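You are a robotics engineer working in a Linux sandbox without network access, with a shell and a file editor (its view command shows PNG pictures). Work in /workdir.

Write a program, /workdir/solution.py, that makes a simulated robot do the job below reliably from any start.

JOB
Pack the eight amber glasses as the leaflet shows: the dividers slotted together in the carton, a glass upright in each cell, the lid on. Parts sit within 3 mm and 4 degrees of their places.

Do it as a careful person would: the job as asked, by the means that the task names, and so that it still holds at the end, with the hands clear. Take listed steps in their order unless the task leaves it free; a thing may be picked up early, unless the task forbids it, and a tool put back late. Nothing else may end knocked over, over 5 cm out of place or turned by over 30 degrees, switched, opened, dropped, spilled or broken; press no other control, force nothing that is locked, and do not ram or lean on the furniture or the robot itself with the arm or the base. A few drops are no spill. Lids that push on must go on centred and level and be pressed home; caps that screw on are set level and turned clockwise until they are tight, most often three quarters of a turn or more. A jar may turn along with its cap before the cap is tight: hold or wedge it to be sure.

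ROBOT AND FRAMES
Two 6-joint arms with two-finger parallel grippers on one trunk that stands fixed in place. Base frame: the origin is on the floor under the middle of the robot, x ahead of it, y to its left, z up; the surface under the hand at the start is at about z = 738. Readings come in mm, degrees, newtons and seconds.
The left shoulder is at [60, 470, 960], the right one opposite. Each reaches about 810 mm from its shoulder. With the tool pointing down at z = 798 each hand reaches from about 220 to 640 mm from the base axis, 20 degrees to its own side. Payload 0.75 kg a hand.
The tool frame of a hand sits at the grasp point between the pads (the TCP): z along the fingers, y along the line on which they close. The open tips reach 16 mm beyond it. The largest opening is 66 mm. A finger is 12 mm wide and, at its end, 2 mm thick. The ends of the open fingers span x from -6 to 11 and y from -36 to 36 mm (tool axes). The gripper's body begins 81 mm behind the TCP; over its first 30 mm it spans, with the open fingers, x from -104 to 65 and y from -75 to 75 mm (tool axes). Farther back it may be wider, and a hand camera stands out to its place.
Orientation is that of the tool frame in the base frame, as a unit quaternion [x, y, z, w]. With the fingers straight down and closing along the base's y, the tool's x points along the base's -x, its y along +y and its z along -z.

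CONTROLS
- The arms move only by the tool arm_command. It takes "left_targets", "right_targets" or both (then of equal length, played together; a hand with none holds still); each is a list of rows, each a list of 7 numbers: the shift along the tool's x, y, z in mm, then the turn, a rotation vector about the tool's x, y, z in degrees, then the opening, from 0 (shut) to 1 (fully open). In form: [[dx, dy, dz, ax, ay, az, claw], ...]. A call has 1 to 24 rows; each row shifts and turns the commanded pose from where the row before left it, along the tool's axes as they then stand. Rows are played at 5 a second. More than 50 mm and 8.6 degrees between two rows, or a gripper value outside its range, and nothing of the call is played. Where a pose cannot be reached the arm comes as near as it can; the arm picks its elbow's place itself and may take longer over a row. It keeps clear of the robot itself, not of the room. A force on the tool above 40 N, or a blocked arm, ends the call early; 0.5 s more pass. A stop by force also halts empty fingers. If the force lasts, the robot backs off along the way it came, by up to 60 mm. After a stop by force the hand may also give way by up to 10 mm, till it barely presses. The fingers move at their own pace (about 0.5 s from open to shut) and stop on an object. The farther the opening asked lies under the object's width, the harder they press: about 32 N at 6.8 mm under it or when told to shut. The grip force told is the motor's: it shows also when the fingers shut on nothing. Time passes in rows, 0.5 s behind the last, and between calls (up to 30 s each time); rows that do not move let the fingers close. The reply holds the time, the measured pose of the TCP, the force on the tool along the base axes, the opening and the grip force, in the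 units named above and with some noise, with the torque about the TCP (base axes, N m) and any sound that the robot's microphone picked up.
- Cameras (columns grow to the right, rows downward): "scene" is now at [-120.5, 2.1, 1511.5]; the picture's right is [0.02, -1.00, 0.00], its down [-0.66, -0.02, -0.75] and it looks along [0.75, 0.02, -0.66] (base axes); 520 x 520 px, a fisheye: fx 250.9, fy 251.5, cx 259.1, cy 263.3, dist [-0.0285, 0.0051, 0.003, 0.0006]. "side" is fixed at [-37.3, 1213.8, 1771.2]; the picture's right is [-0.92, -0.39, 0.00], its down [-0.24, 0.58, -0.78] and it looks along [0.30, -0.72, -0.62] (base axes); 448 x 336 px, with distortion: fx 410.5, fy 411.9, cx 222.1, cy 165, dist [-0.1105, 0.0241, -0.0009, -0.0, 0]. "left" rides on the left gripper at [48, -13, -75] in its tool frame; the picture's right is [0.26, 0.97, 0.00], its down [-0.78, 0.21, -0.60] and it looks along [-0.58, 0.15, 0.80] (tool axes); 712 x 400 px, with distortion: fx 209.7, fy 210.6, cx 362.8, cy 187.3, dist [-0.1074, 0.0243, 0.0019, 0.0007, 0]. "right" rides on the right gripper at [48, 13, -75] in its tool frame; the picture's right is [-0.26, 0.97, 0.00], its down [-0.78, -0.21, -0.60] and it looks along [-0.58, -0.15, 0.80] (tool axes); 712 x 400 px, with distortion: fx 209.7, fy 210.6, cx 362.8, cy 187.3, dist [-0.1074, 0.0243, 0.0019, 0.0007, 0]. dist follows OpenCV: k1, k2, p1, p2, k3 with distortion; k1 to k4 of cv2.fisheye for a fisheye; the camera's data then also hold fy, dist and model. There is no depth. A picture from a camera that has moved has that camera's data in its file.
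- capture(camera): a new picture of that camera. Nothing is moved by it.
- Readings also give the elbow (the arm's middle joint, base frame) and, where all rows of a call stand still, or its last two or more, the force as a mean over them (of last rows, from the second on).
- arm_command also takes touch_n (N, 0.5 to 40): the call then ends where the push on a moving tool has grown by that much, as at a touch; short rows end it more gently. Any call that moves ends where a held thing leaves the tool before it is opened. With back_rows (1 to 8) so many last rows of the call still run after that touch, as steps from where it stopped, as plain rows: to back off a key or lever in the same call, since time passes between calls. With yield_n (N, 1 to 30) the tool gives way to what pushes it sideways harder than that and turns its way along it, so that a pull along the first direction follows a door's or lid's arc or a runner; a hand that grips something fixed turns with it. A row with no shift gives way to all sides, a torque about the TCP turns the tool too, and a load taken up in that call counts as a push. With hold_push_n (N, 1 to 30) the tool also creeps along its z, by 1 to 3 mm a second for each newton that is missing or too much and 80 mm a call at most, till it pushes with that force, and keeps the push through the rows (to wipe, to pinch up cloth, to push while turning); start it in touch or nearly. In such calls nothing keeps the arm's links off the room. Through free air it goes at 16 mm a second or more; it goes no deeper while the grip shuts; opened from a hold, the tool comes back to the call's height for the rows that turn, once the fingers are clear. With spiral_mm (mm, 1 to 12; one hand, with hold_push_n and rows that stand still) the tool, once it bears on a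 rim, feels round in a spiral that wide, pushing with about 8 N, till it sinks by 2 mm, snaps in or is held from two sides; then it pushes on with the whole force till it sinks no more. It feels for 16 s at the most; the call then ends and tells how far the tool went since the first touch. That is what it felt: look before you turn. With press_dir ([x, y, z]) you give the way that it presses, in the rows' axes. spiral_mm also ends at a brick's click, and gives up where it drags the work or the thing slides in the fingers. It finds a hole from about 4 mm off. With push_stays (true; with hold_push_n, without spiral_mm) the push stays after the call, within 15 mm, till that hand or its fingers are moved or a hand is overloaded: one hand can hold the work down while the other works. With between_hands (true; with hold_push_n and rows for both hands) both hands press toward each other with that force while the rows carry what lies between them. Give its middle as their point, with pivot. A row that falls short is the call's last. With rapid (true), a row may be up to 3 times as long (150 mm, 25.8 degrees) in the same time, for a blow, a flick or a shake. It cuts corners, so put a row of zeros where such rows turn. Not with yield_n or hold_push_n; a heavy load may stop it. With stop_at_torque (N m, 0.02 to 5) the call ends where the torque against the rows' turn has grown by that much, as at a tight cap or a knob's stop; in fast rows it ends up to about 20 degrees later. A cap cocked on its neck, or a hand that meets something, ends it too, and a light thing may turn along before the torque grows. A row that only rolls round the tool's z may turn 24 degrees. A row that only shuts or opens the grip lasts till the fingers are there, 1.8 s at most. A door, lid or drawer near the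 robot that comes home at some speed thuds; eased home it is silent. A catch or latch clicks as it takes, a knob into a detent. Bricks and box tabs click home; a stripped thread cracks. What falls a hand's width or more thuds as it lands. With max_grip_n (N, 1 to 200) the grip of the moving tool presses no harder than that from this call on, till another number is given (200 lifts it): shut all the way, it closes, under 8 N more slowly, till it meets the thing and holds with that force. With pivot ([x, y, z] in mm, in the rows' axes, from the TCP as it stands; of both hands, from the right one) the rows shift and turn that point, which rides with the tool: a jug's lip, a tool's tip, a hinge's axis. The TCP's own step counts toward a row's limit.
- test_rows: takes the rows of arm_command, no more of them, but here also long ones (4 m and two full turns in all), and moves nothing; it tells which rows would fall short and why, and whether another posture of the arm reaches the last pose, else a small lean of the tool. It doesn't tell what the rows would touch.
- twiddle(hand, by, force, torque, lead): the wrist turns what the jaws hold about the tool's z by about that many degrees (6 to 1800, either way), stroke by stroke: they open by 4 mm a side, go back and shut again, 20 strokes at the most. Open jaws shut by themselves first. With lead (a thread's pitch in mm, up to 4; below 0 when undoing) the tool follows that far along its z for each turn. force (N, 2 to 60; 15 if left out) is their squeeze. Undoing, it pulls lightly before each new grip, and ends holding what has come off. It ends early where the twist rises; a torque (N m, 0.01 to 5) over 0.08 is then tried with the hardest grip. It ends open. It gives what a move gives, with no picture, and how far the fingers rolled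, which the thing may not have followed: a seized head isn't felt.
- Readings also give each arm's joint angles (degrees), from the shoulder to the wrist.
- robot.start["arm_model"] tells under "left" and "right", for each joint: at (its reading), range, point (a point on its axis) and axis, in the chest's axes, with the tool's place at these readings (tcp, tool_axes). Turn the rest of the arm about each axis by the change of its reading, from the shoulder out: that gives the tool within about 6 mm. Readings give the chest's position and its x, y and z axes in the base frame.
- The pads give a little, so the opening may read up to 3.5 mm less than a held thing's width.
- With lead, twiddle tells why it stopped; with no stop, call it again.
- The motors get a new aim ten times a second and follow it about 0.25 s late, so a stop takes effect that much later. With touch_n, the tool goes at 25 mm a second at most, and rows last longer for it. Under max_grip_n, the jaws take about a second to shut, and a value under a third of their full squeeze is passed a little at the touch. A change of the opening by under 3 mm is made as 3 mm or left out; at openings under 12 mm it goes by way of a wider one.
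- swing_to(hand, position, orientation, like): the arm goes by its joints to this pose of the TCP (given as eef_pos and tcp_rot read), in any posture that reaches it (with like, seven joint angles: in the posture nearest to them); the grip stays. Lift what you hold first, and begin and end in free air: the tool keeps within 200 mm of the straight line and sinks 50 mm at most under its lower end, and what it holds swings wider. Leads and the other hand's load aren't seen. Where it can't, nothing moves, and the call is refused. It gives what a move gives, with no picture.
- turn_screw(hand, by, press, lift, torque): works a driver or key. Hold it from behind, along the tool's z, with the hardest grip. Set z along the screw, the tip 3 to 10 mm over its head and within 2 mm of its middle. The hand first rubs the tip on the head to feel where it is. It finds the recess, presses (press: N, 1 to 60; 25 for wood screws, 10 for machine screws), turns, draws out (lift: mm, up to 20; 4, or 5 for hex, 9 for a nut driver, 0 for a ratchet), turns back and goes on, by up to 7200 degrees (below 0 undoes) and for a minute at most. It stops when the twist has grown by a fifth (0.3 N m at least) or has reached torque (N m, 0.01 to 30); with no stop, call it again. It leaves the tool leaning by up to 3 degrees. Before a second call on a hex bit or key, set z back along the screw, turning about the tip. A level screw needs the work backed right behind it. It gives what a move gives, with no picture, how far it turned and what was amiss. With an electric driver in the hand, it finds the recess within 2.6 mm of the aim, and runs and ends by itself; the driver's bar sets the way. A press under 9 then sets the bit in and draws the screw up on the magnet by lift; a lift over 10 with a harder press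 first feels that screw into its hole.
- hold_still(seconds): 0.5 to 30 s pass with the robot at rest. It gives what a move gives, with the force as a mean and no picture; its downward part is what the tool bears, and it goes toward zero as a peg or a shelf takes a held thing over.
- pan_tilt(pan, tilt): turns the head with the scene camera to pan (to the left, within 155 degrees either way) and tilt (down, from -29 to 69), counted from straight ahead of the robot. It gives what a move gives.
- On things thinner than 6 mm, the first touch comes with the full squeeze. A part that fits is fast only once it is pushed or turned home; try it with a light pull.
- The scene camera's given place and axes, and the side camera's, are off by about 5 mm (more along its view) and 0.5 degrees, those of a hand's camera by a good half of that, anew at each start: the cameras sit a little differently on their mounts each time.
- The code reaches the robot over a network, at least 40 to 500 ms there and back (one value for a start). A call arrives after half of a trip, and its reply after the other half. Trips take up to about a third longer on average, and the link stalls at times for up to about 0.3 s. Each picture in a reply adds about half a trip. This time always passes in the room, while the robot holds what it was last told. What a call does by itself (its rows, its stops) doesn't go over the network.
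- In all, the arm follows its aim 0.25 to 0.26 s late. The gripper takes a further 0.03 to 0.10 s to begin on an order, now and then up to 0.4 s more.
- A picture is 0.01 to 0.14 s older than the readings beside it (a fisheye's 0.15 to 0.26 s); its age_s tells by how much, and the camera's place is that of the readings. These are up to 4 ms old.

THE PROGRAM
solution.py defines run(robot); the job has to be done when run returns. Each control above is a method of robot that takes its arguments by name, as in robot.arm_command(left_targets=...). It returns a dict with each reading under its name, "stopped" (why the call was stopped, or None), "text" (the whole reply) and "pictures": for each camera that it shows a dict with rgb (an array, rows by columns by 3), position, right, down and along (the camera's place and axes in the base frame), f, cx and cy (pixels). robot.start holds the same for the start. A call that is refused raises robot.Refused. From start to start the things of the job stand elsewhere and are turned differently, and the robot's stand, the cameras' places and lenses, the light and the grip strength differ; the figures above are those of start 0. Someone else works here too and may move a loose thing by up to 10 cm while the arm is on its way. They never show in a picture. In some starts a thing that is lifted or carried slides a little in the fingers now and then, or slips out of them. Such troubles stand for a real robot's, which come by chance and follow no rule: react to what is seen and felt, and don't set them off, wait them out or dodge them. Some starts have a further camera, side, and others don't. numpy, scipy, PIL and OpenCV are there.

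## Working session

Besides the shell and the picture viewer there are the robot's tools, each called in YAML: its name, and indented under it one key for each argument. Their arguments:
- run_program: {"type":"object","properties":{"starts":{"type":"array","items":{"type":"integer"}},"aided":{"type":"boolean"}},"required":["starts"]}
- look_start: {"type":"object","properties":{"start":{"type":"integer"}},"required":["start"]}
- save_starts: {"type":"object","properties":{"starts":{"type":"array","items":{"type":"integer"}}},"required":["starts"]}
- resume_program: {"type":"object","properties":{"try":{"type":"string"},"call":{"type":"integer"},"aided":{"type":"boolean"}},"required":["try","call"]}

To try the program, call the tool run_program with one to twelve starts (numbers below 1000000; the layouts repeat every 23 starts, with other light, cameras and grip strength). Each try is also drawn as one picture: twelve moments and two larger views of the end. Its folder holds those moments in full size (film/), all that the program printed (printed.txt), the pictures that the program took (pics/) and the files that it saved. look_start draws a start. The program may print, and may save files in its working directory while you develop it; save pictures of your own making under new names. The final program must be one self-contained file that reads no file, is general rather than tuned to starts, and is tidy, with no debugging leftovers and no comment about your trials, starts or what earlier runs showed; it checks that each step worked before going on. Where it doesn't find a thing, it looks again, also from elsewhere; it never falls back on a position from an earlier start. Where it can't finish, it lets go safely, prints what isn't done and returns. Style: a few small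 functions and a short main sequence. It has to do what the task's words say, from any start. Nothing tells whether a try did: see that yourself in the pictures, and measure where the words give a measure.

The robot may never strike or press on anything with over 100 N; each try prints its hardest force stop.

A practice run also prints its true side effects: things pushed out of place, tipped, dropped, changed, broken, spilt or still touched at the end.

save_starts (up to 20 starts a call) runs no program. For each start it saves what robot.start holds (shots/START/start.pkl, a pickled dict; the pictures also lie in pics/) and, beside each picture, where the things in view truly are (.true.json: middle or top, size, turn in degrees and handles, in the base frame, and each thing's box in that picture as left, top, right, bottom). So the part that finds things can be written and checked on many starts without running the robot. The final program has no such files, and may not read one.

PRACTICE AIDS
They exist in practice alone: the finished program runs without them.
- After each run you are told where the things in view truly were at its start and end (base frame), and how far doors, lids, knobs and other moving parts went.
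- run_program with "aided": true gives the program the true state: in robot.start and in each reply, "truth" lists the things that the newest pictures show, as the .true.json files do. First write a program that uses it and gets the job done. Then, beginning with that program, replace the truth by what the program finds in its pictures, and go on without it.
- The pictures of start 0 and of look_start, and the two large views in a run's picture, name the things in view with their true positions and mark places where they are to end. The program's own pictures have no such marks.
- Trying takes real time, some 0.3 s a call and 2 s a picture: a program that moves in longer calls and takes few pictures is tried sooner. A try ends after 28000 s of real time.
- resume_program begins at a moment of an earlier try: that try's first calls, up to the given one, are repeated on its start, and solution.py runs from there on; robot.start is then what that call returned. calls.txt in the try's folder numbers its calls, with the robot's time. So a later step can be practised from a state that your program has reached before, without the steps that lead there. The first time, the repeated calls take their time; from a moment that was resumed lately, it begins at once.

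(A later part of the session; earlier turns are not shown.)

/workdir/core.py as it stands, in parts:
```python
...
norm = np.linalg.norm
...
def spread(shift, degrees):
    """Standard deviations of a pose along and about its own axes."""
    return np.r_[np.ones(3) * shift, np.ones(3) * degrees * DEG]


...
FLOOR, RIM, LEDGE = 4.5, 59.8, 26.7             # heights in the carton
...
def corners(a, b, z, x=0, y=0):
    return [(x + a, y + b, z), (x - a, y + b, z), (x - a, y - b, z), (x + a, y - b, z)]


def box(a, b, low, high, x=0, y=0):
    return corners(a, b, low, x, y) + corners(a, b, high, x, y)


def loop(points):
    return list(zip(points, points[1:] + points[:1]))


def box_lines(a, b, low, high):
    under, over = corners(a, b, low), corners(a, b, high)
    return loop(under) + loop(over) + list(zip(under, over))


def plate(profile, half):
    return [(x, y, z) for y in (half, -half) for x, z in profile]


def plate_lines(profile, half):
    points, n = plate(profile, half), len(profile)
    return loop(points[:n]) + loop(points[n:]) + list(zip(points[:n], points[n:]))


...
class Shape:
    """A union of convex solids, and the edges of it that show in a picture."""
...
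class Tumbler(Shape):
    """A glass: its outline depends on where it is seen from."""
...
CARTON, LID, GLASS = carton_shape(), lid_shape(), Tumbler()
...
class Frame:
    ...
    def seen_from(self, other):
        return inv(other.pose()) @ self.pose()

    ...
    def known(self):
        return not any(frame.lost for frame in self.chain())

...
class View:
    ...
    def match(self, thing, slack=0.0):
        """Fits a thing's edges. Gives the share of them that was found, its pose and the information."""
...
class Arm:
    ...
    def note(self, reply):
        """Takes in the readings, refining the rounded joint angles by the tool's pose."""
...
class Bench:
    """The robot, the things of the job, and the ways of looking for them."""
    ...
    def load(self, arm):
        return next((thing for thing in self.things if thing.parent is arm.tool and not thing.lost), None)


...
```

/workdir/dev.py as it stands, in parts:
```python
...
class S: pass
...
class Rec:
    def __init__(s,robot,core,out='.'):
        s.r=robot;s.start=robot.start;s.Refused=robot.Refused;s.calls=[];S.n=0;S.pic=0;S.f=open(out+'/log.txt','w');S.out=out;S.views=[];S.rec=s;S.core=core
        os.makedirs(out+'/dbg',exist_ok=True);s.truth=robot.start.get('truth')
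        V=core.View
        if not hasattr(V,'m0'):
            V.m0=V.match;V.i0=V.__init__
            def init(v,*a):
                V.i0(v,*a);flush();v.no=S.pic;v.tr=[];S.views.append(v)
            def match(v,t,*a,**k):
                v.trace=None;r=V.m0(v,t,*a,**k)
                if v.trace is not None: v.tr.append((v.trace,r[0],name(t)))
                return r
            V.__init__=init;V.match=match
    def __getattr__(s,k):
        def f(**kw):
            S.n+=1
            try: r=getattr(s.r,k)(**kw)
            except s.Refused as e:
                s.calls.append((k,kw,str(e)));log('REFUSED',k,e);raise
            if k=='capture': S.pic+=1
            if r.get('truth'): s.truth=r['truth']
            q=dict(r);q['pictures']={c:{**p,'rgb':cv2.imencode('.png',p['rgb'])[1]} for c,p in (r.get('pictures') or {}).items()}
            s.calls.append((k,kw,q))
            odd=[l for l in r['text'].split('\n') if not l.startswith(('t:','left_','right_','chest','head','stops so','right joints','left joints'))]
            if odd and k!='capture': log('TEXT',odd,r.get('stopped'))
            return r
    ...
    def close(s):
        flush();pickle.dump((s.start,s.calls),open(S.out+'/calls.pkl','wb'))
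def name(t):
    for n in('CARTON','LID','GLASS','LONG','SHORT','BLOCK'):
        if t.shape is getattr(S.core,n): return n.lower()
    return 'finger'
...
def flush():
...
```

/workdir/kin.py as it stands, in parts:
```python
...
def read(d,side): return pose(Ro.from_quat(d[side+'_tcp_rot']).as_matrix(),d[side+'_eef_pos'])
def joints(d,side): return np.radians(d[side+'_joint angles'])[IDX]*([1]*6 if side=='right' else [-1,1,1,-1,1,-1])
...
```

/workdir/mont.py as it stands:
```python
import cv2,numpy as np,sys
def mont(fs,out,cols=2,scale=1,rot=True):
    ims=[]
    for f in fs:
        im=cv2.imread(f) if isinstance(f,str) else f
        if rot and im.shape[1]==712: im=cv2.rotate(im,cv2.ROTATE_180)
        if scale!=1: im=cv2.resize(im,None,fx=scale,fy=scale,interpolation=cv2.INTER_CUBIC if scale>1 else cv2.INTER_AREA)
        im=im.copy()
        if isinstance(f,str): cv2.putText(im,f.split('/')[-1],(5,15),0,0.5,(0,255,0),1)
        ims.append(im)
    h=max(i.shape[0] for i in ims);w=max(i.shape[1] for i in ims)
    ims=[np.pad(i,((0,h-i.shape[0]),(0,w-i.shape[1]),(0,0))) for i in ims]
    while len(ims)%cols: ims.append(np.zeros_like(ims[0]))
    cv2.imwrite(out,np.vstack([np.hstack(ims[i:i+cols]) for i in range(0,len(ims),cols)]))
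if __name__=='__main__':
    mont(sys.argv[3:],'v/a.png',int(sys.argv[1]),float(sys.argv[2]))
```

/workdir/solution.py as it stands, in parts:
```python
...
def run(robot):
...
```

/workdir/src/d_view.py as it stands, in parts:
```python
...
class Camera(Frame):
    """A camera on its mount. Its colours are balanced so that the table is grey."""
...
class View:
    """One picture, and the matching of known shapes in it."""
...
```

View /workdir/v/a.png

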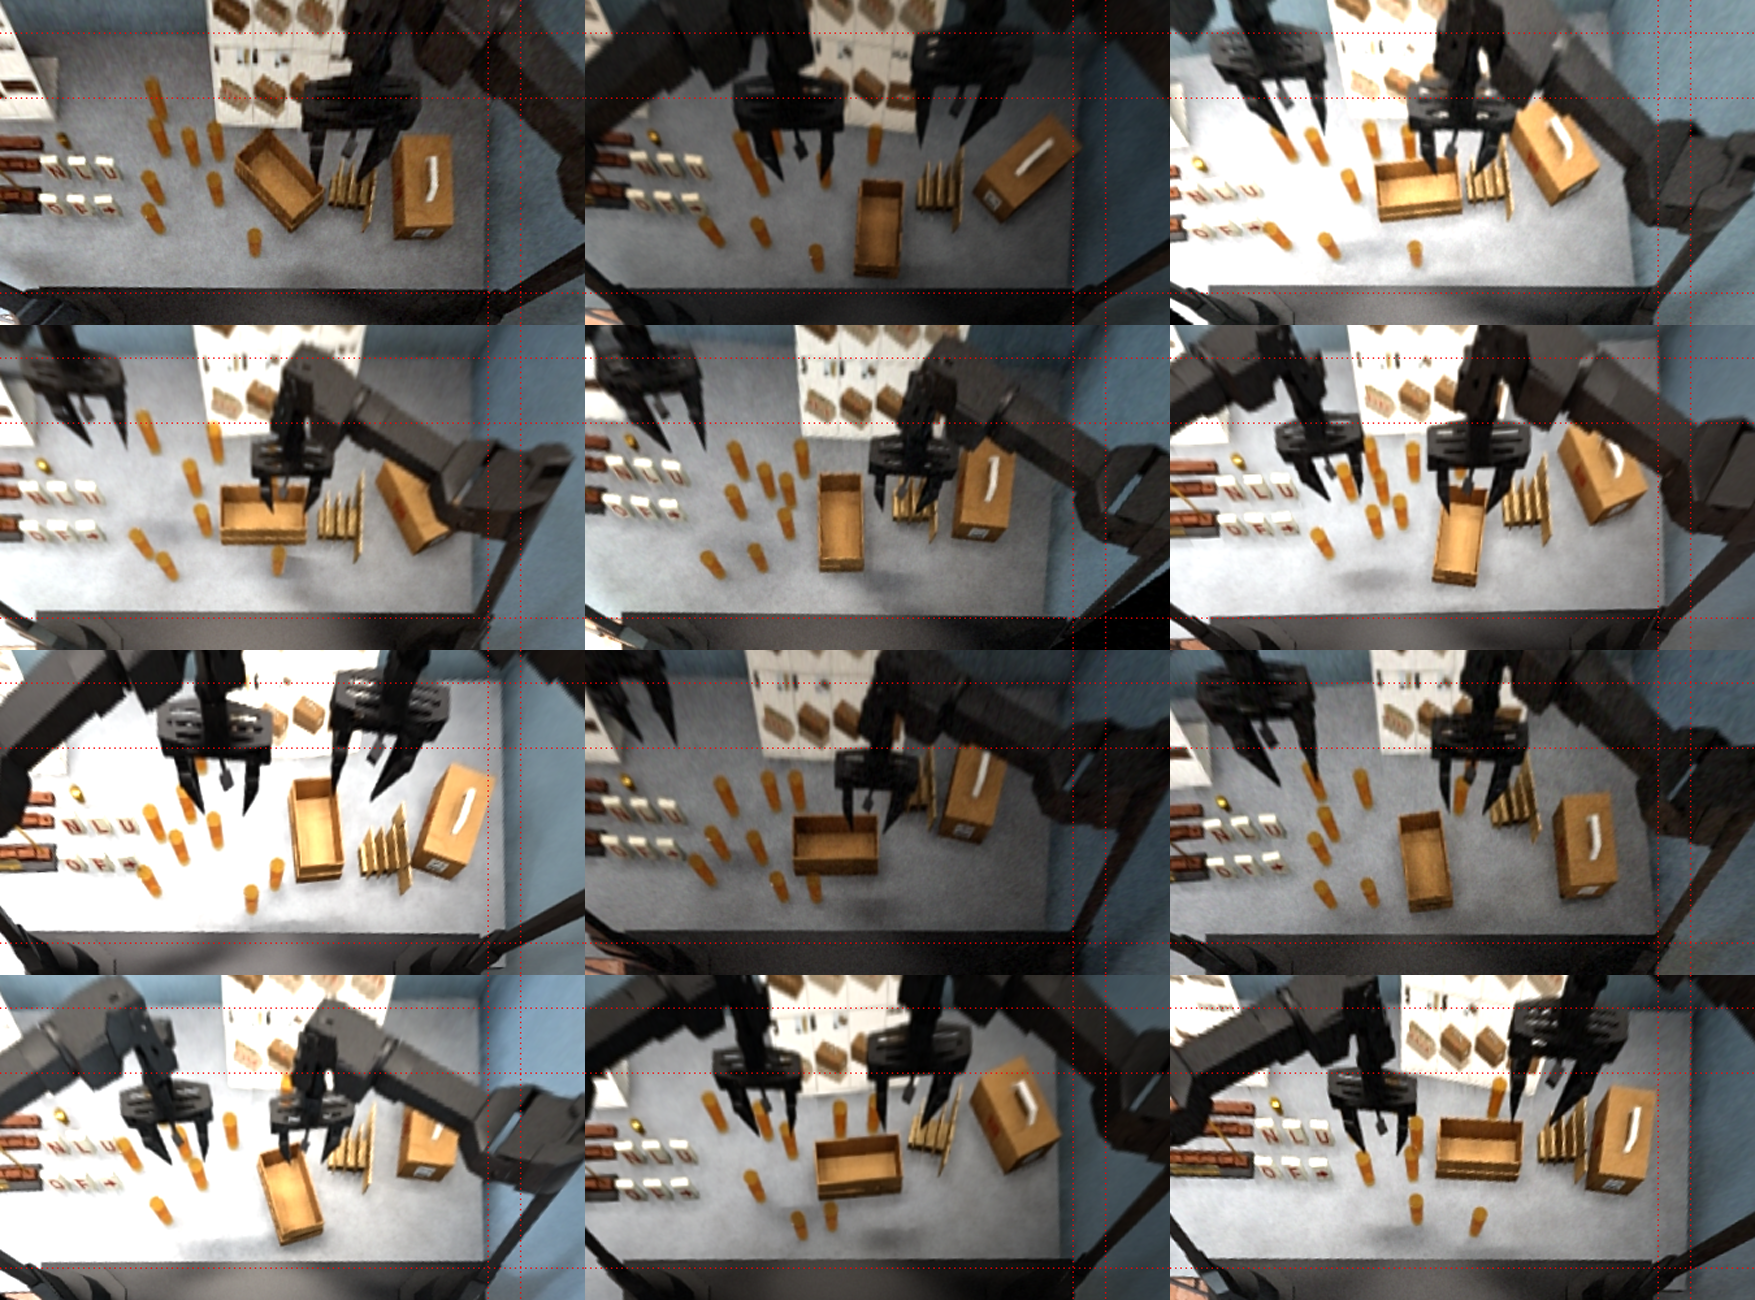

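```bash
cd /workdir && export OPENBLAS_NUM_THREADS=1 && python3 - <<'EOF'
s=open('dev.py').read()
s=s.replace("V.i0(v,*a);flush();v.no=S.pic;v.tr=[];S.views.append(v)","V.i0(v,*a);v.no=S.pic;v.tr=[];S.views.append(v)")
s=s.replace("""            V.__init__=init;V.match=match
""","""            V.__init__=init;V.match=match
            B=core.Bench;B.i0=B.__init__
            def binit(b,*a): B.i0(b,*a);S.bench=b
            B.__init__=binit
        S.snaps=open(out+'/snaps.pkl','wb');S.callf=open(out+'/calls.pkl','wb');pickle.dump(s.start,S.callf)
""")
s=s.replace("""            S.n+=1
""","""            S.n+=1
            if k!='capture': flush()
""")
s=s.replace("s.calls.append((k,kw,str(e)))","pickle.dump((k,kw,str(e)),S.callf)")
s=s.replace("""            s.calls.append((k,kw,q))
""","""            if k=='capture': pickle.dump((S.pic,S.n,kw['camera'],q,snapshot(S.bench)),S.snaps);S.snaps.flush()
            pickle.dump((k,kw,{**q,'pictures':{}}),S.callf);S.callf.flush()
""")
s=s.replace("flush();pickle.dump((s.start,s.calls),open(S.out+'/calls.pkl','wb'))","flush()")
s+='''
def snapshot(b):
    F=b.belief.frames
    return dict(x=b.belief.x.copy(),P=b.belief.P.astype(np.float32),frames=[(f.anchor,F.index(f.parent) if f.parent else None,f.lost) for f in F],
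      arms=[(a.joints.read,a.command,a.opening,a.in_step,dict(a.friction.__dict__),a.camera.gains) for a in b.arms],head=b.head and b.head.gains)
def stream(path):
    with open(path,'rb') as f:
        while True:
            try: yield pickle.load(f)
            except EOFError: return
def picture(q,cam): return {**q['pictures'][cam],'rgb':cv2.imdecode(q['pictures'][cam]['rgb'],1)}
def restore(core,start,snap,robot=None):
    no,n,cam,q,s=snap
    class R: pass
    r=R();r.start=start;b=core.Bench(r);b.robot=robot;S.core=core
    if s['head'] is not None:
        b.head=core.Camera(b.belief,None,start['pictures']['scene'],core.spread(1,1));b.head.gains=s['head']
    F=b.belief.frames;b.belief.x=s['x'].copy();b.belief.P=s['P'].astype(float)
    for a in b.arms:
        if 'left_width' in q: a.note(q)
    for f,(a,p,l) in zip(F,s['frames']): f.anchor,f.parent,f.lost=a,(None if p is None else F[p]),l
    for a,t in zip(b.arms,s['arms']): a.joints.read,a.command,a.opening,a.in_step,d,a.camera.gains=t;a.friction.__dict__.update(d)
    return b,core.View(picture(q,cam),b.head if cam=='scene' else b.arms[cam=='left'].camera) if b.head else None
'''
open('dev.py','w').write(s)
open('exact.py','w').write('''"""Exact replay of an old-format run, to make snapshots."""
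import sys,os,core,dev,pickle,cv2
class Fake:
    class Refused(Exception): pass
    def __init__(s,path): s.start,s.calls=pickle.load(open(path,'rb'));s.i=0
    def __getattr__(s,k):
        def f(**kw):
            c=s.calls[s.i];s.i+=1;assert c[0]==k
            return {**c[2],'pictures':{n:dev.picture(c[2],n) for n in c[2]['pictures']}}
        return f
d=sys.argv[1]
if not os.path.exists(d+'/old.pkl'): os.rename(d+'/calls.pkl',d+'/old.pkl')
r=dev.Rec(Fake(d+'/old.pkl'),core,d)
try: core.run(r)
except core.Trouble: pass
finally: dev.flush()
''')
EOF
time (for s in 101 102 103 104; do echo runs/015_start$s; done | xargs -P2 -n1 python3 exact.py | cut -c1-80 | tail -3); ls -la runs/015_start10*/snaps.pkl; tail -2 runs/015_start103/log.txt
```

```text
Trying again: a part is not where it should be.
Trying again: a part is not where it should be.
Trying again: a part is not where it should be.
-rw-r--r-- 1 agent agent 59104312 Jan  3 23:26 runs/015_start101/snaps.pkl
-rw-r--r-- 1 agent agent 88660833 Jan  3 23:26 runs/015_start102/snaps.pkl
-rw-r--r-- 1 agent agent 18087202 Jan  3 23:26 runs/015_start103/snaps.pkl
-rw-r--r-- 1 agent agent 49523118 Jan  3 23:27 runs/015_start104/snaps.pkl
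[104|36]  see 36 carton .43 [.4 .1 -.1 -.1 0 0] l69 short .47 [-4.1 -3.1 9.6 -4.7 -7 -1.1]
[104|36] offset [-2.3 -4.4 59.5 -3.5 -1.2 -1.1]Traceback (most recent call last):
  File "/workdir/exact.py", line 14, in <module>
    try: core.run(r)
         ~~~~~~~~^^^
  File "/workdir/core.py", line 1239, in run
    see_through(bench, fill, bench.glasses, seat)
    ~~~~~~~~~~~^^^^^^^^^^^^^^^^^^^^^^^^^^^^^^^^^^
  File "/workdir/core.py", line 1221, in see_through
    if step(bench, *arguments):
       ~~~~^^^^^^^^^^^^^^^^^^^
  File "/workdir/core.py", line 1206, in fill
    move_part(bench, first(carries))
    ~~~~~~~~~^^^^^^^^^^^^^^^^^^^^^^^
  File "/workdir/core.py", line 1128, in move_part
    put(bench, carry)
    ~~~^^^^^^^^^^^^^^
  File "/workdir/core.py", line 1110, in put
    check_load(bench, carry, eyes)
    ~~~~~~~~~~^^^^^^^^^^^^^^^^^^^^
  File "/workdir/core.py", line 1059, in check_load
    bench.look(eyes, *[frame for frame in (carry.base, carry.thing) if frame.shape])
    ~~~~~~~~~~^^^^^^^^^^^^^^^^^^^^^^^^^^^^^^^^^^^^^^^^^^^^^^^^^^^^^^^^^^^^^^^^^^^^^^
  File "/workdir/core.py", line 819, in look
    for view in [arm.look() for arm in arms]:
                 ~~~~~~~~^^
  File "/workdir/core.py", line 748, in look
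    return View(self.robot.capture(camera=self.side)["pictures"][self.side], self.camera)
                ~~~~~~~~~~~~~~~~~~^^^^^^^^^^^^^^^^^^
  File "/workdir/dev.py", line 30, in f
    try: r=getattr(s.r,k)(**kw)
           ~~~~~~~~~~~~~~^^^^^^
  File "/workdir/exact.py", line 8, in f
    c=s.calls[s.i];s.i+=1;assert c[0]==k
                                 ^^^^^^^
AssertionError
Traceback (most recent call last):
  File "/workdir/exact.py", line 14, in <module>
    try: core.run(r)
         ~~~~~~~~^^^
  File "/workdir/core.py", line 1237, in run
    see_through(bench, fill, bench.dividers[1:], seat)
    ~~~~~~~~~~~^^^^^^^^^^^^^^^^^^^^^^^^^^^^^^^^^^^^^^^
  File "/workdir/core.py", line 1221, in see_through
    if step(bench, *arguments):
       ~~~~^^^^^^^^^^^^^^^^^^^
  File "/workdir/core.py", line 1206, in fill
    move_part(bench, first(carries))
    ~~~~~~~~~^^^^^^^^^^^^^^^^^^^^^^^
  File "/workdir/core.py", line 1128, in move_part
    put(bench, carry)
    ~~~^^^^^^^^^^^^^^
  File "/workdir/core.py", line 1114, in put
    elif not any(feed_in(bench, carry, eyes) for _ in range(4)):
             ~~~^^^^^^^^^^^^^^^^^^^^^^^^^^^^^^^^^^^^^^^^^^^^^^^
  File "/workdir/core.py", line 1114, in <genexpr>
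    elif not any(feed_in(bench, carry, eyes) for _ in range(4)):
                 ~~~~~~~^^^^^^^^^^^^^^^^^^^^
  File "/workdir/core.py", line 1074, in feed_in
    line_up(bench, carry, eyes, first)
    ~~~~~~~^^^^^^^^^^^^^^^^^^^^^^^^^^^
  File "/workdir/core.py", line 1065, in line_up
    carry.arm.settle(carry.goal(height), carry.thing.local()[:3, 3])
    ~~~~~~~~~~~~~~~~^^^^^^^^^^^^^^^^^^^^^^^^^^^^^^^^^^^^^^^^^^^^^^^^
  File "/workdir/core.py", line 731, in settle
    self.move(goal, step=10)
    ~~~~~~~~~^^^^^^^^^^^^^^^
  File "/workdir/core.py", line 721, in move
    self.play(commands + commands[-1:])
    ~~~~~~~~~^^^^^^^^^^^^^^^^^^^^^^^^^^
  File "/workdir/core.py", line 704, in play
    self.note(self.robot.arm_command(**{self.side + "_targets": rows[first:first + 24]}, **options))
              ~~~~~~~~~~~~~~~~~~~~~~^^^^^^^^^^^^^^^^^^^^^^^^^^^^^^^^^^^^^^^^^^^^^^^^^^^^^^^^^^^^^^^
  File "/workdir/dev.py", line 30, in f
    try: r=getattr(s.r,k)(**kw)
           ~~~~~~~~~~~~~~^^^^^^
  File "/workdir/exact.py", line 8, in f
    c=s.calls[s.i];s.i+=1;assert c[0]==k
                                 ^^^^^^^
AssertionError
Traceback (most recent call last):
  File "/workdir/exact.py", line 14, in <module>
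    try: core.run(r)
         ~~~~~~~~^^^
  File "/workdir/core.py", line 1239, in run
    see_through(bench, fill, bench.glasses, seat)
    ~~~~~~~~~~~^^^^^^^^^^^^^^^^^^^^^^^^^^^^^^^^^^
  File "/workdir/core.py", line 1221, in see_through
    if step(bench, *arguments):
       ~~~~^^^^^^^^^^^^^^^^^^^
  File "/workdir/core.py", line 1206, in fill
    move_part(bench, first(carries))
    ~~~~~~~~~^^^^^^^^^^^^^^^^^^^^^^^
  File "/workdir/core.py", line 1128, in move_part
    put(bench, carry)
    ~~~^^^^^^^^^^^^^^
  File "/workdir/core.py", line 1114, in put
    elif not any(feed_in(bench, carry, eyes) for _ in range(4)):
             ~~~^^^^^^^^^^^^^^^^^^^^^^^^^^^^^^^^^^^^^^^^^^^^^^^
  File "/workdir/core.py", line 1114, in <genexpr>
    elif not any(feed_in(bench, carry, eyes) for _ in range(4)):
                 ~~~~~~~^^^^^^^^^^^^^^^^^^^^
  File "/workdir/core.py", line 1074, in feed_in
    line_up(bench, carry, eyes, first)
    ~~~~~~~^^^^^^^^^^^^^^^^^^^^^^^^^^^
  File "/workdir/core.py", line 1065, in line_up
    carry.arm.settle(carry.goal(height), carry.thing.local()[:3, 3])
    ~~~~~~~~~~~~~~~~^^^^^^^^^^^^^^^^^^^^^^^^^^^^^^^^^^^^^^^^^^^^^^^^
  File "/workdir/core.py", line 731, in settle
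    self.move(goal, step=10)
    ~~~~~~~~~^^^^^^^^^^^^^^^
  File "/workdir/core.py", line 721, in move
    self.play(commands + commands[-1:])
    ~~~~~~~~~^^^^^^^^^^^^^^^^^^^^^^^^^^
  File "/workdir/core.py", line 704, in play
    self.note(self.robot.arm_command(**{self.side + "_targets": rows[first:first + 24]}, **options))
              ~~~~~~~~~~~~~~~~~~~~~~^^^^^^^^^^^^^^^^^^^^^^^^^^^^^^^^^^^^^^^^^^^^^^^^^^^^^^^^^^^^^^^
  File "/workdir/dev.py", line 30, in f
    try: r=getattr(s.r,k)(**kw)
           ~~~~~~~~~~~~~~^^^^^^
  File "/workdir/exact.py", line 8, in f
    c=s.calls[s.i];s.i+=1;assert c[0]==k
                                 ^^^^^^^
AssertionError

real	2m29.539s
user	3m54.186s
sys	0m6.871s
```

```bash
cd /workdir && export OPENBLAS_NUM_THREADS=1 && cat > t13.py <<'EOF'
"""Residual offsets per model edge -> shape fit."""
import sys,glob,core,dev,pickle
from core import *
def cases(pat,shape,every,maxd):
    out=[];k=0
    for d in sorted(glob.glob(pat)):
        st=next(dev.stream(d+'/calls.pkl'))
        for sn in dev.stream(d+'/snaps.pkl'):
            if sn[2]=='scene': continue
            k+=1
            if k%every and sn[0]>12: continue
            b,v=dev.restore(core,st,sn)
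            for t in b.things:
                if t.shape is shape and t.known() and norm(t.seen_from(v.camera)[:3,3])<maxd:
                    v.trace=None
                    if v.match(t)[0]>.3 and len(v.trace[1])>60: out.append((v,t))
    return out
def carton(ix,iy,nx,ny,bx,by,bevel,FLOOR,RIM,LEDGE,tx,ty):
    inner,neck,band=(ix,iy),(nx,ny),(bx,by)
    solids = [box(*band, 0, FLOOR)]
    for rings in ([(inner, 0), ((ix+tx,iy+ty), RIM), (neck, bevel), (neck, 0)],[(inner, 0), (inner, LEDGE), (band, LEDGE), (band, 0)]):
        if rings[1][1]==LEDGE: rings[:2]=[((ix+2,iy+2),0),((ix+2,iy+2),LEDGE)]
        sides = zip(*[loop(corners(*size, z)) for size, z in rings])
        solids += [np.reshape(side, (-1, 3)) for side in sides]
    return Shape(solids, box_lines(*band, 0, LEDGE) + box_lines(*neck, LEDGE, bevel)+ loop(corners(ix+tx,iy+ty, RIM)) + loop(corners(*inner, FLOOR)))
if __name__=='__main__':
    C=cases('runs/015*',CARTON,13,420);print(len(C))
    def score(p):
        s=carton(*p);r=[]
        for v,t in C:
            t.shape=s;su=v.match(t,spread(1,.3))[0];r.append((su,v.trace[1].mean()))
        return np.mean(r,0)
    p=np.array([119.3,59.1,122.6,62.2,127.5,67.3,57.4,4.5,59.8,26.7,0,0]);s0=score(p);print(s0*100)
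    for rnd in range(2):
        for d in ([0,1],[2,3],[5],[6],[7],[8],[9],[10,11],[0],[2]):
            e=np.zeros(12);e[d]=.7
            a,b=score(p-e).sum(),score(p+e).sum();c=s0.sum()
            x=np.clip((b-a)/2/max(2*c-a-b,1e-4),-2,2);s1=score(p+x*e)
            if s1.sum()>c: p,s0=p+x*e,s1
        print(p,s0*100,flush=True)
EOF
timeout 570 python3 t13.py
```

```text
48
[62.1 70.1]
[119.3  57.7 123.4  62.3 127.5  66.9  58.    5.1  58.4  26.7   0.    0. ] [66.9 74.3]
[119.3  58.1 123.2  62.3 127.5  66.9  58.    4.   58.4  26.5   0.    0. ] [70.6 76.8]
```

```bash
cd /workdir && export OPENBLAS_NUM_THREADS=1 && python3 - <<'EOF'
import dev,cv2,numpy as np
from mont import mont
ims=[]
for sn in dev.stream('runs/015_start102/snaps.pkl'):
    if sn[0] in (8,24,25,26): 
        im=cv2.rotate(dev.picture(sn[3],sn[2])['rgb'][...,::-1],cv2.ROTATE_180);ims.append(im[130:400,130:560])
mont(ims,'v/a.png',2,2.3)
EOF
```

```text
(no output)
```

View /workdir/v/a.png

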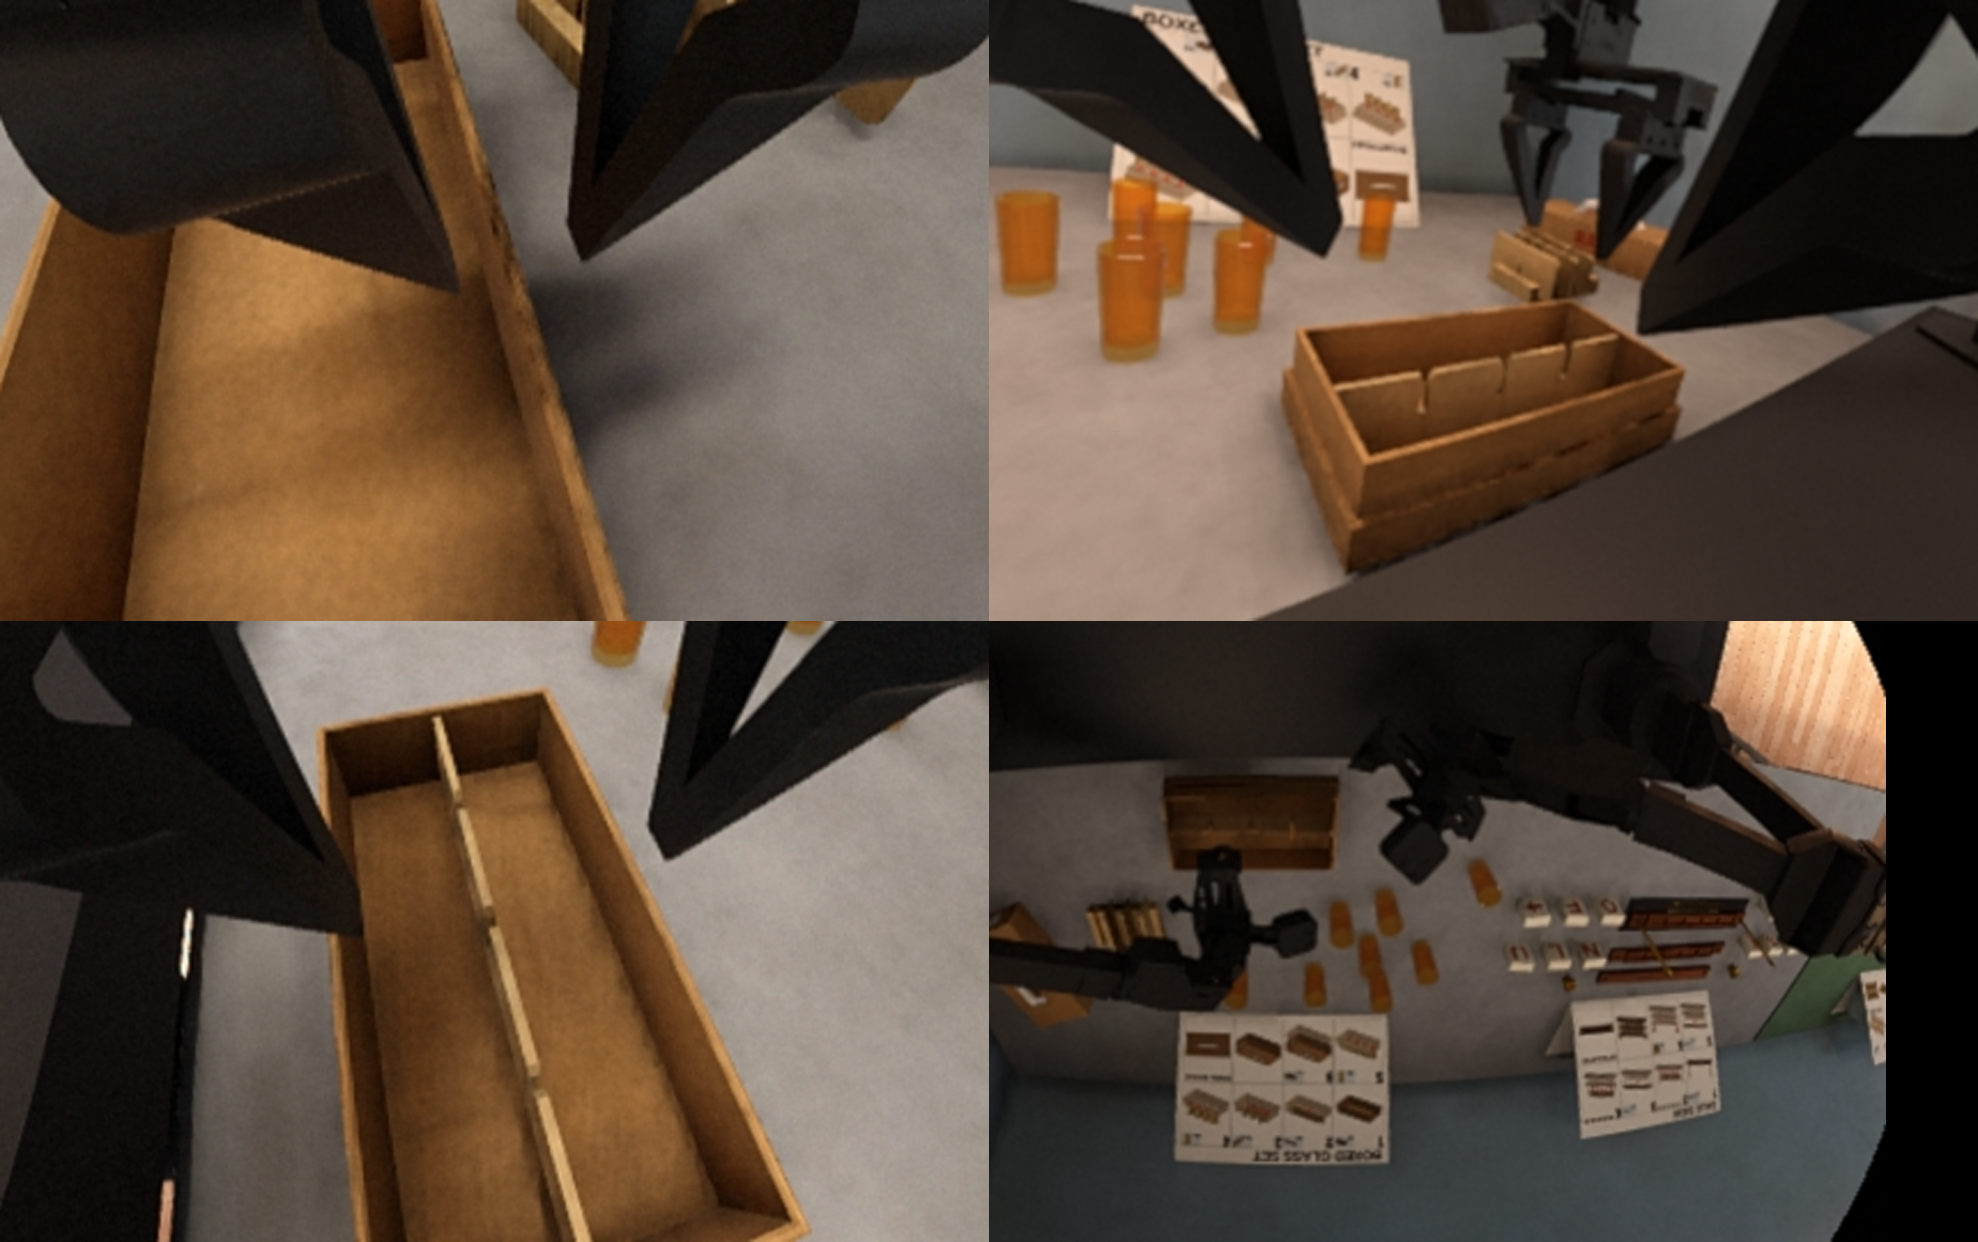

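```bash
cd /workdir && export OPENBLAS_NUM_THREADS=1 && python3 -c "
import dev
st=next(dev.stream('runs/015_start102/calls.pkl'))
print({t['name']:t['size'] for t in st['truth']})" && cat > t14.py <<'EOF'
from t13 import *
def carton(ix,iy,nx,ny,bx,by,bevel,FLOOR,RIM,LEDGE,top):
    inner,neck,band=(ix,iy),(nx,ny),(bx,by)
    solids = [box(*band, 0, FLOOR)]
    for rings in ([(inner, 0), (inner, RIM),(np.add(inner,neck)/2,top), (neck, bevel), (neck, 0)],[(inner, 0), (inner, LEDGE), (band, LEDGE), (band, 0)]):
        sides = zip(*[loop(corners(*size, z)) for size, z in rings])
        solids += [np.reshape(side, (-1, 3)) for side in sides]
    return Shape(solids, box_lines(*band, 0, LEDGE) + box_lines(*neck, LEDGE, bevel)+ loop(corners(*inner, RIM)) + loop(corners(*inner, FLOOR)))
def divider(slots,open_up):
  def f(half,t,H,w,m,b,c):
    level=lambda d:H-d if open_up else d
    mouth, bevel, root, corner, back = (level(depth) for depth in (0, b, 26.5, H-c, H))
    tabs, left = [], [(-half, root), (-half, mouth)]
    for x in slots:
        tabs.append(left + [(x - m, mouth), (x - w, bevel), (x - w, root)])
        left = [(x + w, root), (x + w, bevel), (x + m, mouth)]
    tabs.append(left + [(half, mouth), (half, root)])
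    spine = [(half, corner), (half - c, back), (c - half, back), (-half, corner)]
    solids = tabs + [spine + [(-half, root), (half, root)]]
    return Shape([plate(s, t) for s in solids], plate_lines(sum(tabs, []) + spine, t), step=2.0)
  return f
def glass(a,b,h):
    core.GLASS_FOOT,core.GLASS_RIM,core.GLASS_HEIGHT=a,b,h;return Tumbler()
def lid(a,b,h):
    return Shape([box(a,b,0,h)]+LID.solids[1:],box_lines(a,b,0,h)+ loop(corners(28, 8.6, HANDLE_TOP))[::2],LID.tones)
def fit(shape,make,p,dirs,every,maxd):
    C=cases('runs/015*',shape,every,maxd)[:70];p=np.array(p,float)
    def score(p):
        s=make(*p);r=[]
        for v,t in C:
            t.shape=s;su=v.match(t,spread(.7,.3))[0];r.append((su,v.trace[1].mean()))
        return np.mean(r,0)
    s0=score(p);print(len(C),s0*100)
    for rnd in range(2):
        for d in dirs:
            e=np.zeros(len(p));e[d]=.5
            a,b=score(p-e).sum(),score(p+e).sum();c=s0.sum()
            x=np.clip((b-a)/2/max(2*c-a-b,1e-4),-2,2);s1=score(p+x*e)
            if s1.sum()>c: p,s0=p+x*e,s1
        print(name(C[0][1]) if 0 else '',p,s0*100,flush=True)
if sys.argv[1]=='a':
    fit(CARTON,carton,[118.6,58.3,122.6,62.3,127.2,67,58,4,58.4,26.7,60],[[0,2,4],[0,1],[2,3],[6],[7],[8],[9],[10],[0],[2],[4,5]],13,420)
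    fit(LID,lid,[127.5,67.2,63.5],[0,1,2],9,420)
else:
    fit(LONG,divider((-60,0,60),True),[117.15,2.05,52,2.6,5.5,3.5,3],[0,1,2,3,4],9,350)
    fit(SHORT,divider((0,),False),[57.3,2.05,52,2.6,5.5,3.5,3],[0,1,2,3,4],9,350)
    fit(GLASS,glass,[18.3,21.5,80.3],[0,1,2],7,250)
EOF
(timeout 570 python3 t14.py a > /tmp/a.txt &  timeout 570 python3 t14.py b > /tmp/b.txt; wait); cat /tmp/a.txt /tmp/b.txt
```

```text
{'glassware carton': [255.0, 135.0, 60.0], 'long divider': [234.0, 4.0, 52.0], 'short divider': [115.0, 4.0, 52.0], 'amber glass': [43.0, 41.0, 80.0], 'carton lid': [255.0, 135.0, 90.0], 'slotted block': [80.0, 128.0, 22.0]}
48 [72.4 79.1]
 [118.2  58.3 122.2  62.3 126.8  67.   58.    3.9  58.4  26.7  60. ] [72.7 79.1]
 [118.2  58.3 122.2  62.3 126.8  67.   58.    3.9  58.4  26.7  60.3] [72.5 79.2]
6 [82.9 85.8]
 [126.5  67.7  64.5] [83.4 87.3]
 [126.5  67.7  64.5] [83.4 87.3]
25 [70.2 77.6]
 [117.2   2.   52.    2.4   5.5   3.5   3. ] [70.1 77.8]
 [118.2   2.1  52.1   2.4   5.4   3.5   3. ] [69.7 79. ]
58 [68.2 79. ]
 [57.9  2.1 51.   2.6  5.5  3.5  3. ] [68.8 79.7]
 [58.   2.1 51.   2.6  5.5  3.5  3. ] [68.8 79.7]
18 [66.8 75.4]
 [18.7 21.5 79.9] [67.6 76.5]
 [18.8 21.5 79.9] [67.9 76.7]
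```

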